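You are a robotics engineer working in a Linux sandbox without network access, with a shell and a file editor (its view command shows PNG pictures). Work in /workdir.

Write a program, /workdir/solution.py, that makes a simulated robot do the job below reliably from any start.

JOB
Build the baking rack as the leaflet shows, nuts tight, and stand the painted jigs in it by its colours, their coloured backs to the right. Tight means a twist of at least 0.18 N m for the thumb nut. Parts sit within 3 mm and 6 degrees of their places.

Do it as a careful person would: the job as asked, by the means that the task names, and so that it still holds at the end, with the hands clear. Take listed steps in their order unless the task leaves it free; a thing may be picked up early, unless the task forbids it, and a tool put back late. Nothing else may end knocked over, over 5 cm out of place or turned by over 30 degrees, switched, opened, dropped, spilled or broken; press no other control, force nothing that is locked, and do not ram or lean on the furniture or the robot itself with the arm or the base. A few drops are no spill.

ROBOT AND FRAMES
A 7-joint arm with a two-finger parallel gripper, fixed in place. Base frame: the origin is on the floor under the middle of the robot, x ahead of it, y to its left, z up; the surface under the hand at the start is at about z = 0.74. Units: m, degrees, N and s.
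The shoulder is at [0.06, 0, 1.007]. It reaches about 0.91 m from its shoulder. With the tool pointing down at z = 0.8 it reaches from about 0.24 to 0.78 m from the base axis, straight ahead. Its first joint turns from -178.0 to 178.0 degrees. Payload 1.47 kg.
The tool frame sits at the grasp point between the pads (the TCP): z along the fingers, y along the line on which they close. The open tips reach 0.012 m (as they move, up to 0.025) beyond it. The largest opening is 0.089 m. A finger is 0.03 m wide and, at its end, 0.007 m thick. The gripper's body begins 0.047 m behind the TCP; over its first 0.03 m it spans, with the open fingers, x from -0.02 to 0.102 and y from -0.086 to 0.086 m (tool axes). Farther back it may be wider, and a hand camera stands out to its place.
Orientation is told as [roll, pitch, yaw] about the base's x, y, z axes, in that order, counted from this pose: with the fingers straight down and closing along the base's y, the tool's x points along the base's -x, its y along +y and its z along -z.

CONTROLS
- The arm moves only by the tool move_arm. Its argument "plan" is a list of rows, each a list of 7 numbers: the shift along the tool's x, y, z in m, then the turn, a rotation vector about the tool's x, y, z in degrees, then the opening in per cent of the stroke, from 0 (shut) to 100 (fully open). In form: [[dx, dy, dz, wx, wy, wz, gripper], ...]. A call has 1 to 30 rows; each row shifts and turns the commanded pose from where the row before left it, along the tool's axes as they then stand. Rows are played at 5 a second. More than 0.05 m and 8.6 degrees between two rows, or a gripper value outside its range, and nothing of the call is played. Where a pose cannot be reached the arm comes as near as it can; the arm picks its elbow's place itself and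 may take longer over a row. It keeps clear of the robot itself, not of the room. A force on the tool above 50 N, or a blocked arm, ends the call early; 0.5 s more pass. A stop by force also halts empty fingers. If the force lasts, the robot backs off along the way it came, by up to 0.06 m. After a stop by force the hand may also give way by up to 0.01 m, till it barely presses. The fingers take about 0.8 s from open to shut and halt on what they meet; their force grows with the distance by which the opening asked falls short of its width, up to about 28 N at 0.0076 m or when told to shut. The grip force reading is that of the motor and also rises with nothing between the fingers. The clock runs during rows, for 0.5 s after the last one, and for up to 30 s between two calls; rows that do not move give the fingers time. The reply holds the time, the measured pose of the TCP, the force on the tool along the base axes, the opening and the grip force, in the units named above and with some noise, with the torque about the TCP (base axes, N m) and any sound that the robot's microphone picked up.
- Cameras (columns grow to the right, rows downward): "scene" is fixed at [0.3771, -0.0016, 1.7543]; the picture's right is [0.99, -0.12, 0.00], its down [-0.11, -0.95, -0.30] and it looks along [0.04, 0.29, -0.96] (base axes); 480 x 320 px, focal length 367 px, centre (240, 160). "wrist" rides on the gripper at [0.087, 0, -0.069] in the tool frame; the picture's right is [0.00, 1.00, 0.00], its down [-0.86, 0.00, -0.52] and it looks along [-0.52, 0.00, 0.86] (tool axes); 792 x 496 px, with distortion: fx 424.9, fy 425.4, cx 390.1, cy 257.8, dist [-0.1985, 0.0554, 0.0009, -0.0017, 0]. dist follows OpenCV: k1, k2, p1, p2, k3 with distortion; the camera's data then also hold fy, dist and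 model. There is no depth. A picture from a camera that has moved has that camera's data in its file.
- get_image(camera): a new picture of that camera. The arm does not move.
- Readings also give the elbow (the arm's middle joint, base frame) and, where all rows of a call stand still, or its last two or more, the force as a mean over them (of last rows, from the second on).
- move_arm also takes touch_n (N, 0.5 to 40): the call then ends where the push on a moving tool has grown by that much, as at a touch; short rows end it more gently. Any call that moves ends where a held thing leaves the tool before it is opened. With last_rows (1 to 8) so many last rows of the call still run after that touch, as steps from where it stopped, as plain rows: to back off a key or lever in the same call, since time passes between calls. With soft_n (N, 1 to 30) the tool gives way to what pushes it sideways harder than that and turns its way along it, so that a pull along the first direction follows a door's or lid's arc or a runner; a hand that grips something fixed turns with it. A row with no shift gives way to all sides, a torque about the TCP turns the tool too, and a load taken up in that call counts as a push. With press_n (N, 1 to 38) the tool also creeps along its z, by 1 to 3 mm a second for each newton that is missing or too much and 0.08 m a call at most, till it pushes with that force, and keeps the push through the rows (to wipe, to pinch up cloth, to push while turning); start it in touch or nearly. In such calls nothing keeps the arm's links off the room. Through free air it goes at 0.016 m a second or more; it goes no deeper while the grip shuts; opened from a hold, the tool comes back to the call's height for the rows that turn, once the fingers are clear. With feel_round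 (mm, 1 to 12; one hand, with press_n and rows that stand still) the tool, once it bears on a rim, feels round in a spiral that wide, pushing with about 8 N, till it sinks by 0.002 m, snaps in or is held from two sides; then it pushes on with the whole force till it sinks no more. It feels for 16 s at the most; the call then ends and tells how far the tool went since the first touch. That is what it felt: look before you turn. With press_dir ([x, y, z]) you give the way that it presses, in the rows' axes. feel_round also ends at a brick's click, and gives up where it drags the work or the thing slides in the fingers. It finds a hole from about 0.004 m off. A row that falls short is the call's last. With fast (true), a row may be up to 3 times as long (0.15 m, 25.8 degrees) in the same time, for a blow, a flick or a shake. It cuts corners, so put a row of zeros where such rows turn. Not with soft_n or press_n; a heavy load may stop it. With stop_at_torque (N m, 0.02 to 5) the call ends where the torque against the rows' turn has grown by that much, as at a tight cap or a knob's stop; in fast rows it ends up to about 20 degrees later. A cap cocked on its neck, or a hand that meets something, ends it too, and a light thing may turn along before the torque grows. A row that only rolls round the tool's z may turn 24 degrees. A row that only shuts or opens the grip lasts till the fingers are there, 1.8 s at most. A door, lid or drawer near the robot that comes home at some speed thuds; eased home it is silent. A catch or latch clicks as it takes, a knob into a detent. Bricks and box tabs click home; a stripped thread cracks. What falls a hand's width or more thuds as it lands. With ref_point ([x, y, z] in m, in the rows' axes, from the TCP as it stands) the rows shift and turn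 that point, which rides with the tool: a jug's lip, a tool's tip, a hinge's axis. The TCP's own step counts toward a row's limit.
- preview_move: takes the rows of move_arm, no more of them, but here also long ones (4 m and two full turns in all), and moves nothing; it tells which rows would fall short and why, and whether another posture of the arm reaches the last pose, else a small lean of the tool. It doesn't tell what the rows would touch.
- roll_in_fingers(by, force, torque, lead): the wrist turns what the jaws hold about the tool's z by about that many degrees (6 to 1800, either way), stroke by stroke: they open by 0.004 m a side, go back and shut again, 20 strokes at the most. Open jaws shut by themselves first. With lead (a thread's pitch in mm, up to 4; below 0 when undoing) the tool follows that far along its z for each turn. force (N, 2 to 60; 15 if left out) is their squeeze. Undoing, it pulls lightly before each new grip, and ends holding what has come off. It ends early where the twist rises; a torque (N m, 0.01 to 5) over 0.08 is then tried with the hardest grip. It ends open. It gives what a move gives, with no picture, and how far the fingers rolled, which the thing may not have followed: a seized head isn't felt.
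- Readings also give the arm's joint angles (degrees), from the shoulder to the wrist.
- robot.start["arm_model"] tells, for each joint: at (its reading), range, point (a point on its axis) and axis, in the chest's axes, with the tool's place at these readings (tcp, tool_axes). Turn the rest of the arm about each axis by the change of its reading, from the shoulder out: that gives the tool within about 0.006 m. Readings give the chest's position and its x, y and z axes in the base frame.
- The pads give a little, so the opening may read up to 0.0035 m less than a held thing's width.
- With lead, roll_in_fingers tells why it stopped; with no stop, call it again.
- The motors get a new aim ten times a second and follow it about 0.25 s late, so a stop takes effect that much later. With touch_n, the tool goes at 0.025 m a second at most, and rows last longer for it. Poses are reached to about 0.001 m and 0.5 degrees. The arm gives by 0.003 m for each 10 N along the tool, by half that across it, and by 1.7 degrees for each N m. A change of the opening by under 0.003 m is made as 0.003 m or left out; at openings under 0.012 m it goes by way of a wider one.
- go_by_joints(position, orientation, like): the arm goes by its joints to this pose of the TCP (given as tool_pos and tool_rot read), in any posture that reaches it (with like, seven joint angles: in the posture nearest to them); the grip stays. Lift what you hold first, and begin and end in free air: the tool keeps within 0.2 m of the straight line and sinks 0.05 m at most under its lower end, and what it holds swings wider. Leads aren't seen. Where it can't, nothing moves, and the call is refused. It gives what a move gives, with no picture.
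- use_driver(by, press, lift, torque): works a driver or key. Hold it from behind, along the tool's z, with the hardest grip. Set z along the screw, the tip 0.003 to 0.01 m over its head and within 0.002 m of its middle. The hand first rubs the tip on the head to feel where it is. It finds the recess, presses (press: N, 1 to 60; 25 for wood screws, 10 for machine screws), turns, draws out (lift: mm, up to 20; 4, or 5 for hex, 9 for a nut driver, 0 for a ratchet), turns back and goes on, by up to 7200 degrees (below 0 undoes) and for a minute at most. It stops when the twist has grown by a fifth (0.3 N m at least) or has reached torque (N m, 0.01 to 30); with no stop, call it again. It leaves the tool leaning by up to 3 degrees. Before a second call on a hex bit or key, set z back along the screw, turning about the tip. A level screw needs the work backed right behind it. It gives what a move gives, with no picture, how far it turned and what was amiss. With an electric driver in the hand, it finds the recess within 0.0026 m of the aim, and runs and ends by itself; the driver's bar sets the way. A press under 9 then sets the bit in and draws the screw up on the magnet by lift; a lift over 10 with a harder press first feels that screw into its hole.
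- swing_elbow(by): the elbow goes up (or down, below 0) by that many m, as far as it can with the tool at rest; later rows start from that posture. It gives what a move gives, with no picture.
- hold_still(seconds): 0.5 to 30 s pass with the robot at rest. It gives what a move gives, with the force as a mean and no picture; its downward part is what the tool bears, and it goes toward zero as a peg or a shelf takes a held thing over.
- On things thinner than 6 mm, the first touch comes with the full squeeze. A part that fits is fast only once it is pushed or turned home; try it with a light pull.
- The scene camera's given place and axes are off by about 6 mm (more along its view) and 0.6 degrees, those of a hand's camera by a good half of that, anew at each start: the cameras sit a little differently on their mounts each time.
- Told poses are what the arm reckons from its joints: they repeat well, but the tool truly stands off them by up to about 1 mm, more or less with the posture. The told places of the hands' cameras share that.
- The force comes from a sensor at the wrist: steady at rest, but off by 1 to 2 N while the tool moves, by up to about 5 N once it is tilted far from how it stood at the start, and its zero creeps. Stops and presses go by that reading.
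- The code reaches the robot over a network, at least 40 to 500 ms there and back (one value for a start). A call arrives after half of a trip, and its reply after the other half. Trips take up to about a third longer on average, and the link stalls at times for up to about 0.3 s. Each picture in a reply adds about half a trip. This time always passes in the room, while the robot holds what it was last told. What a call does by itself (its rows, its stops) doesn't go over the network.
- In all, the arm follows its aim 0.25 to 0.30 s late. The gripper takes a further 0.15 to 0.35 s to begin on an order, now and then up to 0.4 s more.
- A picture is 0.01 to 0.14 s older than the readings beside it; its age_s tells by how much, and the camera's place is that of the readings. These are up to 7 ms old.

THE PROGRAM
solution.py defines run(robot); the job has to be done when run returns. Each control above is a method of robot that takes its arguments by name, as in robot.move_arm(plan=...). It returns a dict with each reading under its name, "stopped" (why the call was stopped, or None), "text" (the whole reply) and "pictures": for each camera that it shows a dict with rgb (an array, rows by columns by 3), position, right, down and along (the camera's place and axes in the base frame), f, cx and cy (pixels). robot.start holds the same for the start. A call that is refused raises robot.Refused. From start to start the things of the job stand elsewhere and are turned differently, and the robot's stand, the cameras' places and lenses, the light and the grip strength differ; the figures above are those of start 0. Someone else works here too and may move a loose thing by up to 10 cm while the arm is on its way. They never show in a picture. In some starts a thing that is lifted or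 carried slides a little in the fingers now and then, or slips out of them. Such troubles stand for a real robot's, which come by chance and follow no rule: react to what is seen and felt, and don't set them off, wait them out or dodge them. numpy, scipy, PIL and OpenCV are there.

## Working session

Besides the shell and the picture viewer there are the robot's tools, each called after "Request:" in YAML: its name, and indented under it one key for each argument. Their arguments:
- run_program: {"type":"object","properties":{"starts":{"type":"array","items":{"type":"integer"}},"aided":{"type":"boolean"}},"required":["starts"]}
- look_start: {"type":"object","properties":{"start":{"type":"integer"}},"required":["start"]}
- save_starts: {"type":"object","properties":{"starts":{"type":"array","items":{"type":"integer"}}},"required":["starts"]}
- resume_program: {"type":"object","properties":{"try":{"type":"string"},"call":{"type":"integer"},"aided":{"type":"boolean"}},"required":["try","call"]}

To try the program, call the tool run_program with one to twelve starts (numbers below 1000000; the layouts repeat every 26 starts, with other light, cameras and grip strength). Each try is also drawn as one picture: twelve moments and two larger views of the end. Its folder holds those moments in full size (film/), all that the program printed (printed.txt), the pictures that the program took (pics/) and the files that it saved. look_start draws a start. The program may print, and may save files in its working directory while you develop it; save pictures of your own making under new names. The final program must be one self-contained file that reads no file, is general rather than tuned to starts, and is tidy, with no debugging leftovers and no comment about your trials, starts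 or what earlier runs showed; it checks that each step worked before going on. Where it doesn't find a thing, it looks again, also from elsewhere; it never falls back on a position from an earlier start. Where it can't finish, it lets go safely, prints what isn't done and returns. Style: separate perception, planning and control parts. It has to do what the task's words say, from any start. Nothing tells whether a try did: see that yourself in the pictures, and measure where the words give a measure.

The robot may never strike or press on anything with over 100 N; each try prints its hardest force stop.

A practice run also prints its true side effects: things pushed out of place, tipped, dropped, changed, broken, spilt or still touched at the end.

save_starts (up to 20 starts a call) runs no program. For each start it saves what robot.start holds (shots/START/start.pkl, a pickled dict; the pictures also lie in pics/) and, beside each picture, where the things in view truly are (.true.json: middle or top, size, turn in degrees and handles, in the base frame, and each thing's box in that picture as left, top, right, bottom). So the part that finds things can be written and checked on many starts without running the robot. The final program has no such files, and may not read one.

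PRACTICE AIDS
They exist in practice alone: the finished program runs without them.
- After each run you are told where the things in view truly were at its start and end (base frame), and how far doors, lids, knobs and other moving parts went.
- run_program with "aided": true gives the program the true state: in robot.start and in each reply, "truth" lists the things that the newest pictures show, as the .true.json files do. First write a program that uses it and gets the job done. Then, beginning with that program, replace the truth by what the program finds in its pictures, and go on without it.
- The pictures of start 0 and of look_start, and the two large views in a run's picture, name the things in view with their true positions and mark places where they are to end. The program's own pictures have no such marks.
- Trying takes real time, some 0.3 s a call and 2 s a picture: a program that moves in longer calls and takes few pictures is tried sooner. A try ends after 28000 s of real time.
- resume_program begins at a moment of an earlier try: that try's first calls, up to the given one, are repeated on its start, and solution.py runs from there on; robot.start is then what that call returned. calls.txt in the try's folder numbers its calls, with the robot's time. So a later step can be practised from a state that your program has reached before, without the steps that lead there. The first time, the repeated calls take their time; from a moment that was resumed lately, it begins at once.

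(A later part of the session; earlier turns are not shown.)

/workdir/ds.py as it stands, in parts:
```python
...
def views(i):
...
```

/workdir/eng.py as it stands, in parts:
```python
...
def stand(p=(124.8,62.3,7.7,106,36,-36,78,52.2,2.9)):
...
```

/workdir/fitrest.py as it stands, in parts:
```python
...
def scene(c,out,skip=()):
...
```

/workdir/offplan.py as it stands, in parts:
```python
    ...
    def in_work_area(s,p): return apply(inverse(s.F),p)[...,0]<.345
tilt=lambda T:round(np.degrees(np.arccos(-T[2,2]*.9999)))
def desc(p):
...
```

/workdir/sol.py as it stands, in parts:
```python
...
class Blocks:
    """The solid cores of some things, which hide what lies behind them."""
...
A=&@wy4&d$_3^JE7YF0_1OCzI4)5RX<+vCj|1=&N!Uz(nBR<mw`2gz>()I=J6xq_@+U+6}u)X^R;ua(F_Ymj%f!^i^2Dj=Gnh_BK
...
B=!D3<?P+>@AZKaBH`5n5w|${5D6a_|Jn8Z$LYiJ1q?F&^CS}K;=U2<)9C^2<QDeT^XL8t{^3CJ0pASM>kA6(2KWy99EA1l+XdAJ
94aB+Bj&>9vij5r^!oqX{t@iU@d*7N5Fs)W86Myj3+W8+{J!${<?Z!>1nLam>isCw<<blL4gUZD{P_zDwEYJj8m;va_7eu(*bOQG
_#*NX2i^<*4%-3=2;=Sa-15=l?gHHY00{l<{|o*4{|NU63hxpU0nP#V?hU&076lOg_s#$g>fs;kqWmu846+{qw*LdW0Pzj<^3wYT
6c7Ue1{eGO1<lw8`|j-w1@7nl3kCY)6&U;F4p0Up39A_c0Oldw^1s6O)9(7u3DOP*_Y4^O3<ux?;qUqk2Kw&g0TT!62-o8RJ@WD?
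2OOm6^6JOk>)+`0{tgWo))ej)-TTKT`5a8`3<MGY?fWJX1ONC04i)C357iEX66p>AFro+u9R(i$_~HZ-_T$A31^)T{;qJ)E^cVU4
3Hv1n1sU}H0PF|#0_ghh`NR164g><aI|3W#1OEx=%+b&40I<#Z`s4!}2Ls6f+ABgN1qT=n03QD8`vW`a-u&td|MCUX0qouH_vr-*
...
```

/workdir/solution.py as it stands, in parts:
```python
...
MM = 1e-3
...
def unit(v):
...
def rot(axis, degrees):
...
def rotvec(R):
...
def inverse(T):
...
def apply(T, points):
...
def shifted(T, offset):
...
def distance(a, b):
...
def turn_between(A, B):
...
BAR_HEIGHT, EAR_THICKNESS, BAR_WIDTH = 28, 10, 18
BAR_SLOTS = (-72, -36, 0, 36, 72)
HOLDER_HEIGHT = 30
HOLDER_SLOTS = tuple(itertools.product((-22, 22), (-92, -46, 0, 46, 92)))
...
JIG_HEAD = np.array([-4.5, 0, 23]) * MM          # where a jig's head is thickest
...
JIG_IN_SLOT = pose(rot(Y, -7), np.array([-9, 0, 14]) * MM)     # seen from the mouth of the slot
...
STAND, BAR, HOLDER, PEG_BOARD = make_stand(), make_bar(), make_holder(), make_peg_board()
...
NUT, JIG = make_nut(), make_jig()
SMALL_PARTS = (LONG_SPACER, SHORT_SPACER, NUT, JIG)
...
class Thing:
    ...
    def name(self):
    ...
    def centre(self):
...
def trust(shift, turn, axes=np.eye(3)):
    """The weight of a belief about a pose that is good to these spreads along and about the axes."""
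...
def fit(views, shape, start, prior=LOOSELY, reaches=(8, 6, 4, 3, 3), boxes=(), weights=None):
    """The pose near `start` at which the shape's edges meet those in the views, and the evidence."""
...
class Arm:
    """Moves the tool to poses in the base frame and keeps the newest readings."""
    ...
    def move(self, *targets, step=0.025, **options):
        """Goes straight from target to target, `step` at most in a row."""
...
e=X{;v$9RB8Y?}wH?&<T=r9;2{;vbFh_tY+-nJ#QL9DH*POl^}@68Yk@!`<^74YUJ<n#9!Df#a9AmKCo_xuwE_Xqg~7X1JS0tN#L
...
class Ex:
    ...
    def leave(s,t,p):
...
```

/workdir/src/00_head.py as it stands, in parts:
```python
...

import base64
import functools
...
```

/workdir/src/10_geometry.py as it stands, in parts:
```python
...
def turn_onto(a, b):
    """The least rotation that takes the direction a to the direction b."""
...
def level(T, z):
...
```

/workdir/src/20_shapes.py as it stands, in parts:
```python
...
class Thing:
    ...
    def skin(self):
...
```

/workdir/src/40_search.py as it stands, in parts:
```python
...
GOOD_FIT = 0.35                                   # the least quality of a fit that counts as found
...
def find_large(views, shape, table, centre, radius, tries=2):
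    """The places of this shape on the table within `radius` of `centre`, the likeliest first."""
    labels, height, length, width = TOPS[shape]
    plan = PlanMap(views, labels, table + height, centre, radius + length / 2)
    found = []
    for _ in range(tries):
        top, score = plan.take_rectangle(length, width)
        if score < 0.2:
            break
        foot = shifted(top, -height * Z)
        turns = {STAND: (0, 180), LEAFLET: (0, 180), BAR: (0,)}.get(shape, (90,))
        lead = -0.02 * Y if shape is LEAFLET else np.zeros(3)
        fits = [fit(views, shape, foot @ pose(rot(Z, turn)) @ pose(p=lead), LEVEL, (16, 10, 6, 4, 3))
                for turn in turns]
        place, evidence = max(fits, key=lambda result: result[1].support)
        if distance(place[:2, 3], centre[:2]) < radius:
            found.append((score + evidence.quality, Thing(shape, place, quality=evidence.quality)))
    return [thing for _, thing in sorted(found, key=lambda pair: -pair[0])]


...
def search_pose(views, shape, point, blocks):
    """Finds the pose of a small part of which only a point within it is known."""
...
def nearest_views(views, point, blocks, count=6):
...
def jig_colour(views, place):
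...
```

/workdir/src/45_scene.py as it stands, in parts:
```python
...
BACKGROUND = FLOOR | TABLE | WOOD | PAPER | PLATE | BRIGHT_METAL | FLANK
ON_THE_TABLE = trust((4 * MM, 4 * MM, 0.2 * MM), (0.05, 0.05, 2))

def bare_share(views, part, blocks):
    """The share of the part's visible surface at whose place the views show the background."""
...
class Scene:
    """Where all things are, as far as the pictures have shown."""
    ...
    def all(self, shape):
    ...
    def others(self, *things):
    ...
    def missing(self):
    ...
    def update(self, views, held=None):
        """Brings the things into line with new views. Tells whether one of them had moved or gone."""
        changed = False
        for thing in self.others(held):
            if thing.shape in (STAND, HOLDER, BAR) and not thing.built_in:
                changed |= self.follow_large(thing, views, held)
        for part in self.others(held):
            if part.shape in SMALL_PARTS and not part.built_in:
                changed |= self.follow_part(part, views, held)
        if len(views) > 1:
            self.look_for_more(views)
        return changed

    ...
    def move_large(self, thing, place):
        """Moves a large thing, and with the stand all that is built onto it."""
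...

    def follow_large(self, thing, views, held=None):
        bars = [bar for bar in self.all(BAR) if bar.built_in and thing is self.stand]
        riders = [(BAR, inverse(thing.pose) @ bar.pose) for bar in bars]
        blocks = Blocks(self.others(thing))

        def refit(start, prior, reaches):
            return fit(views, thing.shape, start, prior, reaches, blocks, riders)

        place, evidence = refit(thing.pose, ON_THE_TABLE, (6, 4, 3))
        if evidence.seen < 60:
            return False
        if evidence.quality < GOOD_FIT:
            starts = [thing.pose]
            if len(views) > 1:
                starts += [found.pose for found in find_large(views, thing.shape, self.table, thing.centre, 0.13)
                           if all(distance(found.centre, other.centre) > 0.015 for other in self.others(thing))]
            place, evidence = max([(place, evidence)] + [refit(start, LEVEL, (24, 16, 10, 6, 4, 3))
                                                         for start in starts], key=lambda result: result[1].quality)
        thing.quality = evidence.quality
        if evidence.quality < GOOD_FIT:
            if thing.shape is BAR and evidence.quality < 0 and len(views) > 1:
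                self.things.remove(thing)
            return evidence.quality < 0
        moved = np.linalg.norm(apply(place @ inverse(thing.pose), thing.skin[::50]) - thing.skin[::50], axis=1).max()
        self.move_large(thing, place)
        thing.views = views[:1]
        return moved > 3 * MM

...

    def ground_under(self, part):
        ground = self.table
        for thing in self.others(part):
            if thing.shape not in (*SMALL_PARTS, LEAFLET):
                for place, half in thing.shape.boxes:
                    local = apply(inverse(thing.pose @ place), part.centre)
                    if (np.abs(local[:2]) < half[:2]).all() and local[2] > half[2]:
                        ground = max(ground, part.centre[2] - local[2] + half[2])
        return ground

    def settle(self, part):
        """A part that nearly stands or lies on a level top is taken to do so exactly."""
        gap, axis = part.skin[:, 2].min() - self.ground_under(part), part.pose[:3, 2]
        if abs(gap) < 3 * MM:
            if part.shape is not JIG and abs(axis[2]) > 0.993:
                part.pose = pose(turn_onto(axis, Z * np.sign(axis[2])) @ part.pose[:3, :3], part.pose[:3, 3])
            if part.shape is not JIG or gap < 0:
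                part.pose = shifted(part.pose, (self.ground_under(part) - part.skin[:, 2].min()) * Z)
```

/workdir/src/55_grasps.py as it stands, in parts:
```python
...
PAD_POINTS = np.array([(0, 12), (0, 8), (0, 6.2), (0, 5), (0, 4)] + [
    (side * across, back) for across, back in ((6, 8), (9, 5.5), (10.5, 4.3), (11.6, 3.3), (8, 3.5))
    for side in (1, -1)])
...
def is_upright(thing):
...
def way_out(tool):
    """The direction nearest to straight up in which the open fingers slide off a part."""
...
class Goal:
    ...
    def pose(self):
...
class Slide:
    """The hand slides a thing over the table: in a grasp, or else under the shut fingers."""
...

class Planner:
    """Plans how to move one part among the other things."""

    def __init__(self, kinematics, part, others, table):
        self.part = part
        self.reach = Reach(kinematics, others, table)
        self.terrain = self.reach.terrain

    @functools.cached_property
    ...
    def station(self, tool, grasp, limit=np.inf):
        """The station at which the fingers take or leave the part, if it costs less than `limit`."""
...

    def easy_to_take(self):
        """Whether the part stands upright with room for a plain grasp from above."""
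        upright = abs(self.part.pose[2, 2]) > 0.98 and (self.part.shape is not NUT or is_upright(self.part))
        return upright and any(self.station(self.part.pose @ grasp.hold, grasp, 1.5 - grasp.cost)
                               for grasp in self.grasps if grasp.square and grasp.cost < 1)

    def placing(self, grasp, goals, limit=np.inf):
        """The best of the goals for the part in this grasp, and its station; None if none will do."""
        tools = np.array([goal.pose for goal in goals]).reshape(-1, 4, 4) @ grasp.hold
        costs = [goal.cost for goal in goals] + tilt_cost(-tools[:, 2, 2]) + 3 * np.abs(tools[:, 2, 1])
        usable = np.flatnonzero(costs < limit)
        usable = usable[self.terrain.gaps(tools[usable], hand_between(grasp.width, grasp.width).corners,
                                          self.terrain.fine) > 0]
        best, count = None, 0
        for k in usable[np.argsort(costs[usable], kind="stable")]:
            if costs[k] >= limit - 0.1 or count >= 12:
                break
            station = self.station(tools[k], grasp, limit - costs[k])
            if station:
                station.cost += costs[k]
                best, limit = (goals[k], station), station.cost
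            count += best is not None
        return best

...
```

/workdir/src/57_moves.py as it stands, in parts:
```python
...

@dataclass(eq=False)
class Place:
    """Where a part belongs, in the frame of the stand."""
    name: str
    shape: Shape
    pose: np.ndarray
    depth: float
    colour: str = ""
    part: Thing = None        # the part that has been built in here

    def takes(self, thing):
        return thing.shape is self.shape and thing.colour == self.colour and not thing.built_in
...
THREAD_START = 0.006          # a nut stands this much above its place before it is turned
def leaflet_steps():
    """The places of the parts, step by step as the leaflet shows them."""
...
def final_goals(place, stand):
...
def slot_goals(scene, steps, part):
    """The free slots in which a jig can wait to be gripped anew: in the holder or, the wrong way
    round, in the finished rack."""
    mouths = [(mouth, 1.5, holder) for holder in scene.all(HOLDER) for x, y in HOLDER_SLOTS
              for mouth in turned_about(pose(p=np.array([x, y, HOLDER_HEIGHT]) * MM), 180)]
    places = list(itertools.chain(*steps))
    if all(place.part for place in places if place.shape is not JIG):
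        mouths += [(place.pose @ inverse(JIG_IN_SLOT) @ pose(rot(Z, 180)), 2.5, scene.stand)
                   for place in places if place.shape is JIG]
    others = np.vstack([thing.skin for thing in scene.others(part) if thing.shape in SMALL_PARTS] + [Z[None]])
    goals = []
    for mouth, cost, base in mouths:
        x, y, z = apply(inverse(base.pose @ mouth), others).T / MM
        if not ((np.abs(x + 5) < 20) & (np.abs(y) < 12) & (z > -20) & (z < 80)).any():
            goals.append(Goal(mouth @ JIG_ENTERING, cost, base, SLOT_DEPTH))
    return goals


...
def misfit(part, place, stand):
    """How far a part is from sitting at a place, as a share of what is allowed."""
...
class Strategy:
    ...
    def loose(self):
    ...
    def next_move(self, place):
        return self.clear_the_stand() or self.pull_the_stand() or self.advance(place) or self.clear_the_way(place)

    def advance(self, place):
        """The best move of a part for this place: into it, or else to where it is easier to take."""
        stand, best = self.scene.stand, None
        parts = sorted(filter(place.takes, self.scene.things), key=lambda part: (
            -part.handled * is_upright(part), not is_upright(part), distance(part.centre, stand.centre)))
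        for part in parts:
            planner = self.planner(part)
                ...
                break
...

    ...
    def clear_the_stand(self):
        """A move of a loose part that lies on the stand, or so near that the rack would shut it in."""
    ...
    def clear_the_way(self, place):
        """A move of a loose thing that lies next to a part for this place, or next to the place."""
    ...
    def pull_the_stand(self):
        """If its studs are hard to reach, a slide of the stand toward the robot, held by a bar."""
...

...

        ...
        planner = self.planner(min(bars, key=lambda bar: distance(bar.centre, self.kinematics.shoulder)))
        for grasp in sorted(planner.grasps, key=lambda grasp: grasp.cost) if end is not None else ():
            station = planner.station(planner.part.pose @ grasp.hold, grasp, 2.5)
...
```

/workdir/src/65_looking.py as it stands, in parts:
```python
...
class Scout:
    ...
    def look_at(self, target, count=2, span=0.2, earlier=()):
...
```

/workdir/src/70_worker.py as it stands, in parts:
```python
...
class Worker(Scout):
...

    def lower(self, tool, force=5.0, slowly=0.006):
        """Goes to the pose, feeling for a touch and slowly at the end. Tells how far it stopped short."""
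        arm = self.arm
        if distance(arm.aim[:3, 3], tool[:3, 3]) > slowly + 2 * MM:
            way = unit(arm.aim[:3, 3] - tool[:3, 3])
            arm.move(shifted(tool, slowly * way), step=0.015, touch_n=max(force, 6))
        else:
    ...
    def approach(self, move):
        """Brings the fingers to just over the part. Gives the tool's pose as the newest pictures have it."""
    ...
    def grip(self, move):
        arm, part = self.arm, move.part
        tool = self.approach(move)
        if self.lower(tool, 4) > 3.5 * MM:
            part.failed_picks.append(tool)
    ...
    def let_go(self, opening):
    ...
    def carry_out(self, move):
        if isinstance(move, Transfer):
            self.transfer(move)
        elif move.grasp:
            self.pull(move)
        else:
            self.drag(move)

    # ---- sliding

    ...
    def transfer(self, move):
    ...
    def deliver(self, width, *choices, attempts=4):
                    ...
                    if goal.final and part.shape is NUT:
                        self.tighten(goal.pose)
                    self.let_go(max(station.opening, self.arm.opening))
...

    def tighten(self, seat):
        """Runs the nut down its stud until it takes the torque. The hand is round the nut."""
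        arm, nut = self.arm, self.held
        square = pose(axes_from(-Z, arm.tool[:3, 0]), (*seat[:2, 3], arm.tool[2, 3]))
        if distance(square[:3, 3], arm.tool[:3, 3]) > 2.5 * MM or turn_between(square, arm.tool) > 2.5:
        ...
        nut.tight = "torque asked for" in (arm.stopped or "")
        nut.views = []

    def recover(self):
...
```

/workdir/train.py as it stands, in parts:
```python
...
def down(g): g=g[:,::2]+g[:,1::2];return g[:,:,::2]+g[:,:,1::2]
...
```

```bash
cd /workdir; df -h . | tail -1; ls runs/014_start2 runs/014_start2/pics | head -20; python - <<'E'
s=open('src/45_scene.py').read()
old=s[s.index("    def follow_large"):s.index("    def ground_under")]
new='''    def follow_large(self, thing, views):
        bars = [bar for bar in self.all(BAR) if bar.built_in and thing is self.stand]
        riders = [(BAR, inverse(thing.pose) @ bar.pose) for bar in bars]
        blocks = Blocks(self.others(thing))
        lifted = thing.shape is BAR and (thing.pose[2, 3] > self.table + 2 * MM or not thing.views)

        def refit(start, prior, reaches):
            return fit(views, thing.shape, start, trust(3 * MM, 2) if lifted else prior, reaches, blocks, riders)

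        place, evidence = refit(thing.pose, ON_THE_TABLE, (8, 5, 3, 3))
        if evidence.seen < 60:
            return False
        if evidence.quality < GOOD_FIT:
            starts = [thing.pose]
            if len(views) > 1:
                starts += [found.pose for found in find_large(views, thing.shape, self.table, thing.centre, 0.13)
                           if all(distance(found.centre, other.centre) > 0.015 for other in self.others(thing))]
            place, evidence = max([(place, evidence)] + [refit(start, FAR_ON_THE_TABLE, (24, 16, 10, 6, 4, 3))
                                                         for start in starts], key=lambda result: result[1].quality)
        thing.quality = evidence.quality
        if evidence.quality < GOOD_FIT - 0.15:
            if thing.shape is BAR and evidence.quality < 0 and len(views) > 1:
                self.things.remove(thing)
            return evidence.quality < -0.1
        if place[2, 3] < self.table + 2 * MM and place[2, 2] > 0.998:
            place = level(place, place[2, 3])
        rim = thing.skin[::50]
        moved = np.linalg.norm(apply(place @ inverse(thing.pose), rim) - rim, axis=1).max()
        self.move_large(thing, place)
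        thing.views = views[:1]
        return moved > 3 * MM

    def follow_part(self, part, views):
        blocks = Blocks(self.others(part))
        showing = [view for view in nearest_views(views, part.centre, blocks, 4)
                   if distance(view.eye, part.centre) < (0.45 if len(views) > 1 else 0.3)]
        if not showing:
            return False
        before = part.centre
        together = nearest_views(showing + part.views, part.centre, None, 4)
        place, _ = fit(together, part.shape, part.pose, reaches=(7, 5, 3, 3), blocks=blocks)
        agreed = fit(showing, part.shape, place, reaches=(3,), blocks=blocks)[1]
        fresh, alone = place, agreed
        if agreed.quality < 0.65 and len(together) > len(showing):
            fresh, alone = fit(showing, part.shape, part.pose, reaches=(14, 9, 6, 4, 3), blocks=blocks)
        if alone.quality < GOOD_FIT + 0.1 and len(showing) > 1:
            fresh, alone = max((fresh, alone), search_pose(showing, part.shape, part.centre, blocks),
                               key=lambda result: result[1].quality - 0.1 * (result[1] is not alone))
        apart = all(distance(replace(part, pose=fresh).centre, other.centre) > 0.008
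                    for other in self.others(part) if other.shape in SMALL_PARTS)
        if agreed.quality > max(GOOD_FIT, alone.quality - 0.15):
            part.pose, part.views, part.quality = place, together, agreed.quality
        elif alone.quality > GOOD_FIT + 0.1 and alone.seen > 25 and apart:
            part.pose, part.views, part.quality = fresh, showing, alone.quality
        elif bare_share(showing, part, blocks) > 0.35:
            self.things.remove(part)
            return True
        else:
            part.views, part.quality = part.views or showing, agreed.quality
        if part.shape is JIG and len(part.views) > 1 and part.quality > GOOD_FIT:
            part.colour = jig_colour(part.views, part.pose)
        self.settle(part)
        return distance(before, part.centre) > 3 * MM

    def slots(self):
        """The mouths of all slots, each way round, with the thing that they are in."""
        mouths = [(holder, (x, y, HOLDER_HEIGHT)) for holder in self.all(HOLDER) for x, y in HOLDER_SLOTS]
        mouths += [(bar, (x, 0, BAR_HEIGHT)) for bar in self.all(BAR) for x in BAR_SLOTS]
        return [(base, pose(rot(Z, turn), np.array(at) * MM)) for base, at in mouths for turn in (0, 180)]

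'''
s=s.replace(old,new)
s=s.replace("self.follow_large(thing, views, held)","self.follow_large(thing, views)").replace("self.follow_part(part, views, held)","self.follow_part(part, views)")
s=s.replace("ON_THE_TABLE = trust((4 * MM, 4 * MM, 0.2 * MM), (0.05, 0.05, 2))","ON_THE_TABLE = trust((2 * MM, 2 * MM, 0.1 * MM), (0.02, 0.02, 1))\nFAR_ON_THE_TABLE = trust((15 * MM, 15 * MM, 0.1 * MM), (0.02, 0.02, 10))")
old=s[s.index("    def settle"):]
new='''    def settle(self, part):
        """A part that nearly rests on a level top, or stands in a slot, is taken to do so exactly."""
        gap, axis = part.skin[:, 2].min() - self.ground_under(part), part.pose[:3, 2]
        if part.shape is JIG and axis[2] > 0.9:
            for base, mouth in self.slots():
                seat = base.pose @ mouth @ JIG_IN_SLOT
                if distance(apply(seat, JIG_HEAD), part.centre) < 8 * MM and turn_between(seat, part.pose) < 40:
                    turn = turn_onto(seat[:3, 2], axis) @ seat[:3, :3]
                    part.pose = pose(turn, part.centre - turn @ JIG_HEAD)
        elif abs(gap) < 3 * MM:
            if part.shape is not JIG and abs(axis[2]) > 0.988:
                part.pose = pose(turn_onto(axis, Z * np.sign(axis[2])) @ part.pose[:3, :3], part.pose[:3, 3])
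            if part.shape is not JIG or gap < 0:
                part.pose = shifted(part.pose, (self.ground_under(part) - part.skin[:, 2].min()) * Z)
'''
s=s.replace(old,new)
open('src/45_scene.py','w').write(s)
s=open('src/40_search.py').read()
s=s.replace("Thing(shape, place, quality=evidence.quality)","Thing(shape, place, views=views[:1], quality=evidence.quality)")
open('src/40_search.py','w').write(s)

s=open('src/55_grasps.py').read()
s=s.replace('''class Planner:''','''@dataclass
class Tightening:
    """The hand grips a nut that is already on its stud, and runs it down."""
    part: Thing
    grasp: Grasp
    pick: Station
    goal: Goal
    cost: float = 0.0


class Planner:''')
old=s[s.index("    def easy_to_take"):s.index("    def placing")]
new='''    def square_pick(self, limit):
        """A grasp along the part's axis that costs less than `limit`, and its station; else None."""
        for grasp in sorted(self.grasps, key=lambda grasp: grasp.cost):
            if grasp.square and (station := self.station(self.part.pose @ grasp.hold, grasp, limit - grasp.cost)):
                return grasp, station
        return None

    def easy_to_take(self):
        """Whether the part stands upright with room for a plain grasp from above."""
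        rising = self.part.pose[2, 2]
        return (rising if self.part.shape in (NUT, JIG) else abs(rising)) > 0.98 and self.square_pick(1.5)

'''
s=s.replace(old,new)
open('src/55_grasps.py','w').write(s)
s=open('src/57_moves.py').read()
old=s[s.index("        for grasp in sorted(planner.grasps, key=lambda grasp: grasp.cost) if end"):]
new='''        pick = end is not None and (planner.square_pick(1.5) or planner.square_pick(6))
        return Slide(planner.part, *pick, end @ inverse(stand.pose) @ pick[1].tool, 0) if pick else None
'''
s=s.replace(old,new)
s=s.replace('''        return self.clear_the_stand() or self.pull_the_stand() or self.advance(place) or self.clear_the_way(place)
''','''        return (self.clear_the_stand() or self.pull_the_stand() or self.finish_nut(place) or self.advance(place)
                or self.clear_the_way(place))

    def on_stud(self, nut, place):
        x, y, z = apply(inverse(self.scene.stand.pose @ place.pose), nut.centre)
        return nut.shape is place.shape is NUT and is_upright(nut) and np.hypot(x, y) < 3 * MM and z < THREAD_START + 2 * MM

    def finish_nut(self, place):
        for nut in self.loose():
            if self.on_stud(nut, place):
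                nut.pose = pose(p=(*apply(self.scene.stand.pose, place.pose[:3, 3])[:2], nut.pose[2, 3]))
                planner = self.planner(nut)
                pick = planner.square_pick(1.5) or planner.square_pick(6)
                return pick and Tightening(nut, *pick, final_goals(place, self.scene.stand)[0])
        return None
''')
s=s.replace('''        parts = sorted(filter(place.takes, self.scene.things), key=lambda part: (''','''        parts = [part for part in filter(place.takes, self.scene.things)
                 if not any(self.on_stud(part, other) for other in itertools.chain(*self.steps))]
        parts.sort(key=lambda part: (''')
old=s[s.index("    mouths = [(mouth, 1.5, holder)"):s.index("    others = np.vstack([thing.skin for thing in scene.others(part)")]
new='''    mouths = [(mouth, 1.5, base) for base, mouth in scene.slots() if base.shape is HOLDER]
    places = list(itertools.chain(*steps))
    if all(place.part for place in places if place.shape is not JIG):
        mouths += [(place.pose @ inverse(JIG_IN_SLOT) @ pose(rot(Z, 180)), 2.5, scene.stand)
                   for place in places if place.shape is JIG]
'''
s=s.replace(old,new)
open('src/57_moves.py','w').write(s)

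s=open('src/70_worker.py').read()
s=s.replace('''            self.transfer(move)
        elif move.grasp:''','''            self.transfer(move)
        elif isinstance(move, Tightening):
            self.grip(move)
            self.tighten(move.part, move.goal.pose)
            self.let_go(self.arm.opening)
            self.look_at(move.part.centre, span=0.17)
        elif move.grasp:''')
s=s.replace("self.tighten(goal.pose)","self.tighten(part, goal.pose)").replace("def tighten(self, seat):","def tighten(self, nut, seat):").replace("arm, nut = self.arm, self.held\n","arm = self.arm\n")
s=s.replace("        nut.views = []\n","        nut.pose, nut.views = seat, []\n")
s=s.replace('''        tool = self.approach(move)
        if self.lower(tool, 4) > 3.5 * MM:''','''        tool = self.approach(move)
        if self.lower(tool, 4, via=[shifted(tool, 0.025 * way_out(tool))]) > 3.5 * MM:''')
s=s.replace("def lower(self, tool, force=5.0, slowly=0.006):","def lower(self, tool, force=5.0, slowly=0.006, via=()):")
s=s.replace('''            way = unit(arm.aim[:3, 3] - tool[:3, 3])
            arm.move(shifted(tool, slowly * way), step=0.015, touch_n=max(force, 6))''','''            back = unit((arm.aim, *via)[-1][:3, 3] - tool[:3, 3])
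            arm.move(*via, shifted(tool, slowly * back), step=0.015, touch_n=max(force, 6))''')
open('src/70_worker.py','w').write(s)
s=open('offplan.py').read()
s=s.replace("tilt=lambda","    slots=Scene.slots\ntilt=lambda")
open('offplan.py','w').write(s)
E
cat > dev.py <<'E'
import os,pickle,time,traceback,sys,json
cv2.setNumThreads(1)
_T=open('trace.txt','w',buffering=1);_LOG=[];_W=[None];_c0=time.process_time()
def tr(*a):
    w=_W[0];print('%4.0f %3.0f'%(w.arm.reading['t'] if w else 0,time.process_time()-_c0),*a,file=_T)
def mmv(v): return (np.asarray(v)*1e3).round(1).tolist()
def tilt(T): return round(np.degrees(np.arccos(-T[2,2]*.9999)))
def desc(p):
    if p is None: return 'None'
    n=f'{p.part.name}@{mmv(apply(inverse(_W[0].scene.stand.pose),p.part.centre))} up{p.part.pose[2,2]:.2f} q{p.part.quality:.2f} '
    if isinstance(p,Slide): return n+f"{'pull' if p.grasp else 'drag'}{distance(p.end[:3,3],p.pick.tool[:3,3])*1e3:.0f}/{p.cost:.1f}"
    if isinstance(p,Tightening): return n+'tighten'
    return n+f"{'F' if p.goal.final else p.goal.base.shape.name[0].upper() if p.goal.base else 'T'}{tilt(p.pick.tool)}>{tilt(p.place.tool)}/{p.cost:.1f} {p.grasp.family[:2]} pad{PAD_POINTS[p.grasp.family[2]].tolist()} open{(p.pick.opening-p.grasp.width)*1e3:.0f}"
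def wrap(cls,name,after):
    f=getattr(cls,name)
    def g(self,*a,**k):
        try: r=f(self,*a,**k)
        except (Trouble,Stale) as e:
            if not getattr(e,'seen',0): e.seen=1;tr('  !!',name,type(e).__name__,e)
            raise
        after(self,r,*a,**k);return r
    setattr(cls,name,g)
def snap(w): return [(t.name,t.pose.copy(),t.built_in,t is w.held,t.quality,id(t)) for t in w.scene.things]
def _pic(w,v):
    v.n=len(_LOG);_LOG.append(dict(t=w.arm.reading['t'],told=v.told,tool=v.tool,width=w.arm.width,corr=w.camera.correction,before=snap(w),hold=w.hold if w.held else None,truth=w.arm.reading.get('truth'),caller=sys._getframe(2).f_code.co_name,table=w.scene.table))
wrap(Scout,'picture',_pic)
_up=Scene.update
def _update(sc,views,held=None):
    old={t:t.centre.copy() for t in sc.things};r=_up(sc,views,held);w=_W[0]
    msg=[f'-{t.name}' for t in old if t not in sc.things]+[f'+{t.name}{mmv(apply(inverse(sc.stand.pose),t.centre))}q{t.quality:.2f}' for t in sc.things if t not in old]+[f'~{t.name}{mmv(t.centre-old[t])}q{t.quality:.2f}' for t in sc.things if t in old and distance(t.centre,old[t])>1.2e-3]
    tr('    see',[v.n for v in views][::max(1,len(views)-1)],'stand q%.2f'%sc.stand.quality,*msg)
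    for v in views: _LOG[v.n]['after']=snap(w)
    if len(views)>1: pickle.dump(_LOG,open('log.pkl','wb'))
    return r
Scene.update=_update
_fh=find_hold
def find_hold(view,shape,hold):
    h,q=_fh(view,shape,hold);A,B=inverse(hold),inverse(h);c=JIG_HEAD if shape is JIG else np.zeros(3)
    tr('    hold',view.n,mmv(apply(B,c)-apply(A,c)),np.degrees(rotvec(B[:3,:3]@A[:3,:3].T)).round(1).tolist(),'q%.2f'%q)
    return (hold,q) if os.path.exists('/workdir/NOHOLD') else (h,q)
wrap(Strategy,'next_move',lambda s,r,pl:tr('PLAN',pl.name,'::',desc(r)))
wrap(Worker,'lower',lambda s,r,*a,**k:r and tr('    lower short',round(r*1e3,1),s.arm.force.round(1).tolist(),sys._getframe(2).f_code.co_name))
wrap(Worker,'grip',lambda s,r,m:tr('  grip w%.1f f%.0f'%(s.arm.width*1e3,s.arm.reading['grasp_force'])))
wrap(Worker,'seat',lambda s,r,g,t:tr('  seat',r,mmv(s.arm.tool[:3,3]-t[:3,3]),s.arm.force.round(1).tolist()))
wrap(Worker,'transfer',lambda s,r,m:m.goal.final and tr('  result',mmv(apply(inverse(s.scene.stand.pose),m.part.centre)),'q%.2f'%m.part.quality,'misfit %.2f'%min(misfit(m.part,p,s.scene.stand) for st in leaflet_steps() for p in st if p.shape is m.part.shape)))
for n in('approach','travel','recover','drag','pull','deliver'): wrap(Worker,n,lambda *a,**k:0)
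_call=Arm.call
def _c(a,control,**k):
    z=a.tool[2,3];_call(a,control,**k)
    if control=='roll_in_fingers': tr('    roll',a.reading.get('fingers rolled'),'dz%.1f'%((a.tool[2,3]-z)*1e3),a.stopped)
    elif 'feel_round' in k: tr('    feel dz%.1f'%((a.tool[2,3]-z)*1e3),a.stopped)
    elif a.stopped and 'touch_n' not in k: tr('    stop',control,a.stopped)
Arm.call=_c
wrap(Job,'search',lambda s,r:tr('SEARCH lost',s.scene.lost))
wrap(Scout,'first_survey',lambda s,r:tr('SURVEY',mmv(s.camera.correction[:3,3]),np.degrees(rotvec(s.camera.correction[:3,:3])).round(2),'table %.1f'%(s.scene.table*1e3),'missing',s.scene.missing(),[(t.name,round(t.quality,2)) for t in s.scene.things if t.shape not in SMALL_PARTS]))
def run(robot):
    job=Job(robot);_W[0]=job.worker
    try:
        try: job.do()
        except Trouble as e: print('Giving up',e)
        job.leave()
    except Exception: tr(traceback.format_exc());print(traceback.format_exc()[-300:])
    pickle.dump(_LOG,open('log.pkl','wb'));tr('END');print('cpu %.0f pics %d'%(time.process_time()-_c0,len(_LOG)))
E
sed -i 's/^import base64$/import base64/' src/00_head.py; cp net1.pkl net1a.pkl; python build.py dev.py; python -c "import ast;ast.parse(open('/workdir/solution.py').read())"; cat off1.log | tail -n +6; tail -1 train1.log; env | grep -i thread
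```

```text
/dev/vda        252G  3.5G   78G   5% /
runs/014_start2:
calls.txt
film
film.png
log.pkl
pics
printed.txt
solution.py

runs/014_start2/pics:
000_scene.json
000_scene.png
000_wrist.json
000_wrist.png
010_wrist.json
010_wrist.png
021_wrist.json
021_wrist.png
032_wrist.json
032_wrist.png
12 52s l:*drag25,0/10.3 *T14>14/10.7 F1>1/-0.2 | s:T17>15/6.3 T1>1/7.4 T1>1/9.2 T1>1/11.4 T1>1/13.2 T1>1/15.4 T1>1/17.2 *T1>1/1.6 *T1>1/1.4 *T1>1/1.5 *T1>1/3.4 *T1>1/3.3 LOOP | n:drag15,0/8.1 T1>1/9.2 T1>1/11.3 T1>1/13.3 T1>1/15.3 T1>1/17.3 FAIL[[39.0, -167.0, 13.0]] | j:H15>75/8.2 F1>3/0.1 | j:H29>60/4.8 F1>3/0.1 | j:*H1>3/1.6 FAIL[[-158.0, -12.0, 6.0]] | j:drag55,0/10.8 T1>1/10.1 H30>60/4.9 F1>3/0.2 | j:T1>1/8.8 H30>60/5.4 F1>3/0.1 | j:drag25,0/8.8 H28>60/5.3 F1>3/0.1 | j:drag25,0/9.4 H15>75/7.4 F1>3/0.0
19 33s l:*drag45,0/9.3 *H45>45/7.2 F29>60/3.2 | l:F44>45/4.2 | b:*pull40,9/0.0>-1 F1>1/0.0 | none:nut | j:T3>3/7.7 H42>44/6.2 F1>3/0.2 | j:drag15,0/9.2 S14>75/5.9 F1>3/0.2 | j:S15>75/5.9 F1>3/0.1 | j:*drag45,0/10.8 drag45,0/13.0 drag75,0/13.1 *T14>14/10.7 FAIL[[-309.0, 173.0, 6.0]] | j:H31>60/5.2 F1>3/0.1
20 14s b:*pull35,0/0.0>-2 F1>1/0.0 | j:H60>30/5.6 F1>3/0.1 | j:T1>1/8.0 H29>60/4.7 F1>3/0.1 | j:drag35,0/9.6 H30>60/5.3 F1>3/0.1 | j:S14>75/5.9 F1>3/0.2 | j:FAIL[[-276.0, 205.0, 6.0]]
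16346 0.8 0.5534 6.62
```

```bash
cd /workdir && cat NET && tail -5 train1.log && ps aux | grep -E "python" | grep -v grep; ls -la; wc -l src/*.py; cat off1.log | tail -80
```

```text
net1a.pkl
13728 0.67 0.6074 2.05
14359 0.7 0.5936 3.03
15043 0.73 0.6027 1.42
15664 0.77 0.5557 1.37
16346 0.8 0.5534 6.62
agent     3971  0.0  0.0   7696  3220 ?        S    14:42   0:00 timeout 1500 python offplan.py 7 8 9 10 11 12 19 20 23 24 2 5 6 14 15 16 17 18 21 22 25 0 3
total 2172
drwxr-xr-x 10 agent agent   4096 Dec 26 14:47 .
drwxr-xr-x 22 root  root    4096 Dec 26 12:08 ..
-rw-r--r--  1 agent agent     10 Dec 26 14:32 NET
drwxr-xr-x  2 agent agent   4096 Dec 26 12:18 __pycache__
-rw-r--r--  1 agent agent 734942 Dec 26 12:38 ba.pkl
-rw-r--r--  1 agent agent   3962 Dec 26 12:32 ba.py
-rw-r--r--  1 agent agent   3437 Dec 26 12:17 base.py
-rw-r--r--  1 agent agent   1084 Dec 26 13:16 build.py
drwxr-xr-x  2 agent agent  16384 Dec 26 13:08 data
-rw-r--r--  1 agent agent   1067 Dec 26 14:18 dbg1.py
-rw-r--r--  1 agent agent   4569 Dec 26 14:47 dev.py
-rw-r--r--  1 agent agent   1703 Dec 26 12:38 ds.py
-rw-r--r--  1 agent agent  14128 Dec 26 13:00 eng.py
-rw-r--r--  1 agent agent   3169 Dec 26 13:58 exlib.py
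-rw-r--r--  1 agent agent   4100 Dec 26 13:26 exp1.py
-rw-r--r--  1 agent agent    612 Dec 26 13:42 exp2.py
-rw-r--r--  1 agent agent   4656 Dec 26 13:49 exp3.py
-rw-r--r--  1 agent agent   5546 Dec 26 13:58 exp4.py
-rw-r--r--  1 agent agent  98381 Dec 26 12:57 fit1.pkl
-rw-r--r--  1 agent agent 121696 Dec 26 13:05 fit2.pkl
-rw-r--r--  1 agent agent   3867 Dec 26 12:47 fitall.py
-rw-r--r--  1 agent agent   3169 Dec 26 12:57 fitrest.py
-rw-r--r--  1 agent agent   3377 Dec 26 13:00 fitrest2.py
-rw-r--r--  1 agent agent   1373 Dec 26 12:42 jigfit.py
-rw-r--r--  1 agent agent    575 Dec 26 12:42 jp.pkl
-rw-r--r--  1 agent agent    575 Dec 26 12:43 jp2.pkl
-rw-r--r--  1 agent agent    575 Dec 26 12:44 jp3.pkl
-rw-r--r--  1 agent agent   2249 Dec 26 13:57 labels.py
-rw-r--r--  1 agent agent    520 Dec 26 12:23 mont.py
-rw-r--r--  1 agent agent 193565 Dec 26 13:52 net0.pkl
-rw-r--r--  1 agent agent 193565 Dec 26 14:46 net1.pkl
-rw-r--r--  1 agent agent 193565 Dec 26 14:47 net1a.pkl
-rw-r--r--  1 agent agent   2965 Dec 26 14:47 off1.log
-rw-r--r--  1 agent agent   3537 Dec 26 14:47 offplan.py
-rw-r--r--  1 agent agent   1703 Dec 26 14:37 offsee.py
drwxr-xr-x  2 agent agent   4096 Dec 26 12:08 pics
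-rw-r--r--  1 agent agent   1361 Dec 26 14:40 plan_view.py
-rw-r--r--  1 agent agent  42081 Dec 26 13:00 rest.pkl
drwxr-xr-x 41 agent agent   4096 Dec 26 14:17 runs
-rw-r--r--  1 agent agent   1282 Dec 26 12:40 shape1.py
drwxr-xr-x 28 agent agent   4096 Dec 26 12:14 shots
-rw-r--r--  1 agent agent 184864 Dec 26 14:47 sol.py
-rw-r--r--  1 agent agent 189434 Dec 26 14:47 solution.py
drwxr-xr-x  2 agent agent   4096 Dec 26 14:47 src
drwxr-xr-x  3 agent agent   4096 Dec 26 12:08 start0
-rw-r--r--  1 agent agent    481 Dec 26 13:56 t.py
-rw-r--r--  1 agent agent    218 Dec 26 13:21 t2.py
-rw-r--r--  1 agent agent    831 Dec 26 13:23 t3.py
-rw-r--r--  1 agent agent    966 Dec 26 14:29 t4.py
-rw-r--r--  1 agent agent    732 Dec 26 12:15 tab.py
-rw-r--r--  1 agent agent    887 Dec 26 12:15 tab2.py
-rw-r--r--  1 agent agent   7217 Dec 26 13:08 train.py
-rw-r--r--  1 agent agent    444 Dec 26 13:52 train0.log
-rw-r--r--  1 agent agent    534 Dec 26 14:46 train1.log
drwxr-xr-x  2 agent agent   4096 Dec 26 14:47 v
-rw-r--r--  1 agent agent    356 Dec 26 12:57 vis.py
    21 src/00_head.py
    90 src/10_geometry.py
   294 src/20_shapes.py
    75 src/30_labeller.py
   235 src/35_views.py
   201 src/40_search.py
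   232 src/45_scene.py
   262 src/50_reach.py
   290 src/55_grasps.py
   276 src/57_moves.py
    77 src/60_arm.py
   118 src/65_looking.py
   249 src/70_worker.py
   102 src/80_job.py
  2522 total
7 27s l:*drag35,0/10.6 *T1>1/11.0 NOROUTE1 F15>15/0.2 | s:F30>30/3.5 | b:*pull42,12/0.0>5 F1>1/0.1 | j:H15>75/6.1 F1>3/0.1 | j:H45>45/6.5 F1>3/0.1 | j:H15>75/7.7 F1>3/0.2 | j:H60>30/5.9 F1>3/0.1 | j:drag35,0/10.0 H15>75/6.9 F1>3/0.1 | j:H14>75/8.0 F1>3/0.1
8 31s l:*T1>1/8.9 F30>30/0.5 | s:F45>45/3.9 | b:*pull43,9/0.0>-0 F1>1/0.0 | n:T15>15/2.4 F1>1/-0.0 | n:T30>30/3.1 F1>1/-0.2 | j:H30>60/4.7 F1>3/0.1 | j:H30>60/5.3 F1>3/0.1 | j:H15>75/7.8 NOROUTE2 F1>3/0.2 NOROUTE1 | j:H15>75/6.5 NOROUTE2 F1>3/0.1 NOROUTE1 | j:T1>1/7.9 H30>60/4.7 F1>3/0.1
9 53s l:*drag15,0/10.4 *T1>5/11.1 F30>30/0.3 | s:T30>30/7.6 F60>30/4.3 | b:*pull35,0/0.0>-0 F1>1/-0.1 | n:T1>1/1.7 F1>1/-0.0 | n:T1>1/1.6 F1>1/-0.1 | n:drag25,0/8.0 T5>5/9.3 T5>5/11.3 T5>5/13.3 T5>5/15.2 T5>5/17.3 FAIL[[-38.0, -183.0, 13.0]] | j:H34>60/5.4 F1>3/0.1 | j:H25>60/4.6 F1>3/0.1 | j:drag35,0/9.0 H30>60/4.7 F1>3/0.1 | j:H22>58/4.6 F1>3/0.1 | j:drag15,0/8.9 H30>60/5.1 F1>3/0.1
10 37s l:*T6>6/9.5 *drag25,0/10.1 *H15>75/8.7 NOROUTE2 *drag55,0/10.0 *T2>2/10.5 NOROUTE1 F30>30/0.5 | b:*pull40,0/0.0>0 F1>1/0.0 | n:T15>15/3.0 F1>1/-0.0 | j:H21>61/4.6 F1>3/0.1 | j:H30>60/5.4 F1>3/0.1 | j:F13>75/4.2 | j:drag35,0/9.5 H44>45/6.0 F1>3/0.1 | j:drag25,0/9.2 T1>1/10.2 H30>60/5.2 F1>3/0.1 | j:FAIL[[-272.0, 108.0, 6.0]]
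11 32s l:*drag15,0/10.8 *H1>90/10.8 *T1>1/9.8 F1>1/-0.1 | b:*pull19,0/0.0>-1 F1>1/0.1 | j:H29>60/5.0 F1>3/0.1 | j:H30>60/5.2 F1>3/0.1 | j:drag5,0/8.5 S1>90/9.8 F1>3/0.1 | j:H30>60/5.3 F1>3/0.1 | j:drag25,0/8.8 H60>30/5.5 F1>3/0.2 | j:drag25,0/9.1 H14>75/5.8 F1>3/0.1
12 52s l:*drag25,0/10.3 *T14>14/10.7 F1>1/-0.2 | s:T17>15/6.3 T1>1/7.4 T1>1/9.2 T1>1/11.4 T1>1/13.2 T1>1/15.4 T1>1/17.2 *T1>1/1.6 *T1>1/1.4 *T1>1/1.5 *T1>1/3.4 *T1>1/3.3 LOOP | n:drag15,0/8.1 T1>1/9.2 T1>1/11.3 T1>1/13.3 T1>1/15.3 T1>1/17.3 FAIL[[39.0, -167.0, 13.0]] | j:H15>75/8.2 F1>3/0.1 | j:H29>60/4.8 F1>3/0.1 | j:*H1>3/1.6 FAIL[[-158.0, -12.0, 6.0]] | j:drag55,0/10.8 T1>1/10.1 H30>60/4.9 F1>3/0.2 | j:T1>1/8.8 H30>60/5.4 F1>3/0.1 | j:drag25,0/8.8 H28>60/5.3 F1>3/0.1 | j:drag25,0/9.4 H15>75/7.4 F1>3/0.0
19 33s l:*drag45,0/9.3 *H45>45/7.2 F29>60/3.2 | l:F44>45/4.2 | b:*pull40,9/0.0>-1 F1>1/0.0 | none:nut | j:T3>3/7.7 H42>44/6.2 F1>3/0.2 | j:drag15,0/9.2 S14>75/5.9 F1>3/0.2 | j:S15>75/5.9 F1>3/0.1 | j:*drag45,0/10.8 drag45,0/13.0 drag75,0/13.1 *T14>14/10.7 FAIL[[-309.0, 173.0, 6.0]] | j:H31>60/5.2 F1>3/0.1
20 14s b:*pull35,0/0.0>-2 F1>1/0.0 | j:H60>30/5.6 F1>3/0.1 | j:T1>1/8.0 H29>60/4.7 F1>3/0.1 | j:drag35,0/9.6 H30>60/5.3 F1>3/0.1 | j:S14>75/5.9 F1>3/0.2 | j:FAIL[[-276.0, 205.0, 6.0]]
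23 34s l:T23>15/9.1 *drag75,0/11.0 *drag25,0/9.8 *T1>1/10.1 F15>15/0.0 | l:F30>60/4.3 | b:*pull17,0/0.0>-1 F1>1/0.1 | n:T8>45/4.4 F1>1/-0.1 | n:T1>6/5.1 T1>1/6.7 T1>1/8.7 T1>1/10.7 T1>1/12.7 T1>1/14.7 T1>1/16.7 FAIL[[-26.0, -172.0, 12.0]] | j:H30>60/5.3 F1>3/0.1 | j:drag25,0/8.6 H30>60/4.8 F1>3/0.1 | j:drag25,0/8.6 H30>60/4.6 F1>3/0.1 | j:H15>75/6.0 F1>3/0.1 | j:*T18>18/9.0 FAIL[[-264.0, 107.0, 6.0]] | j:H27>59/4.7 F1>3/0.0
```

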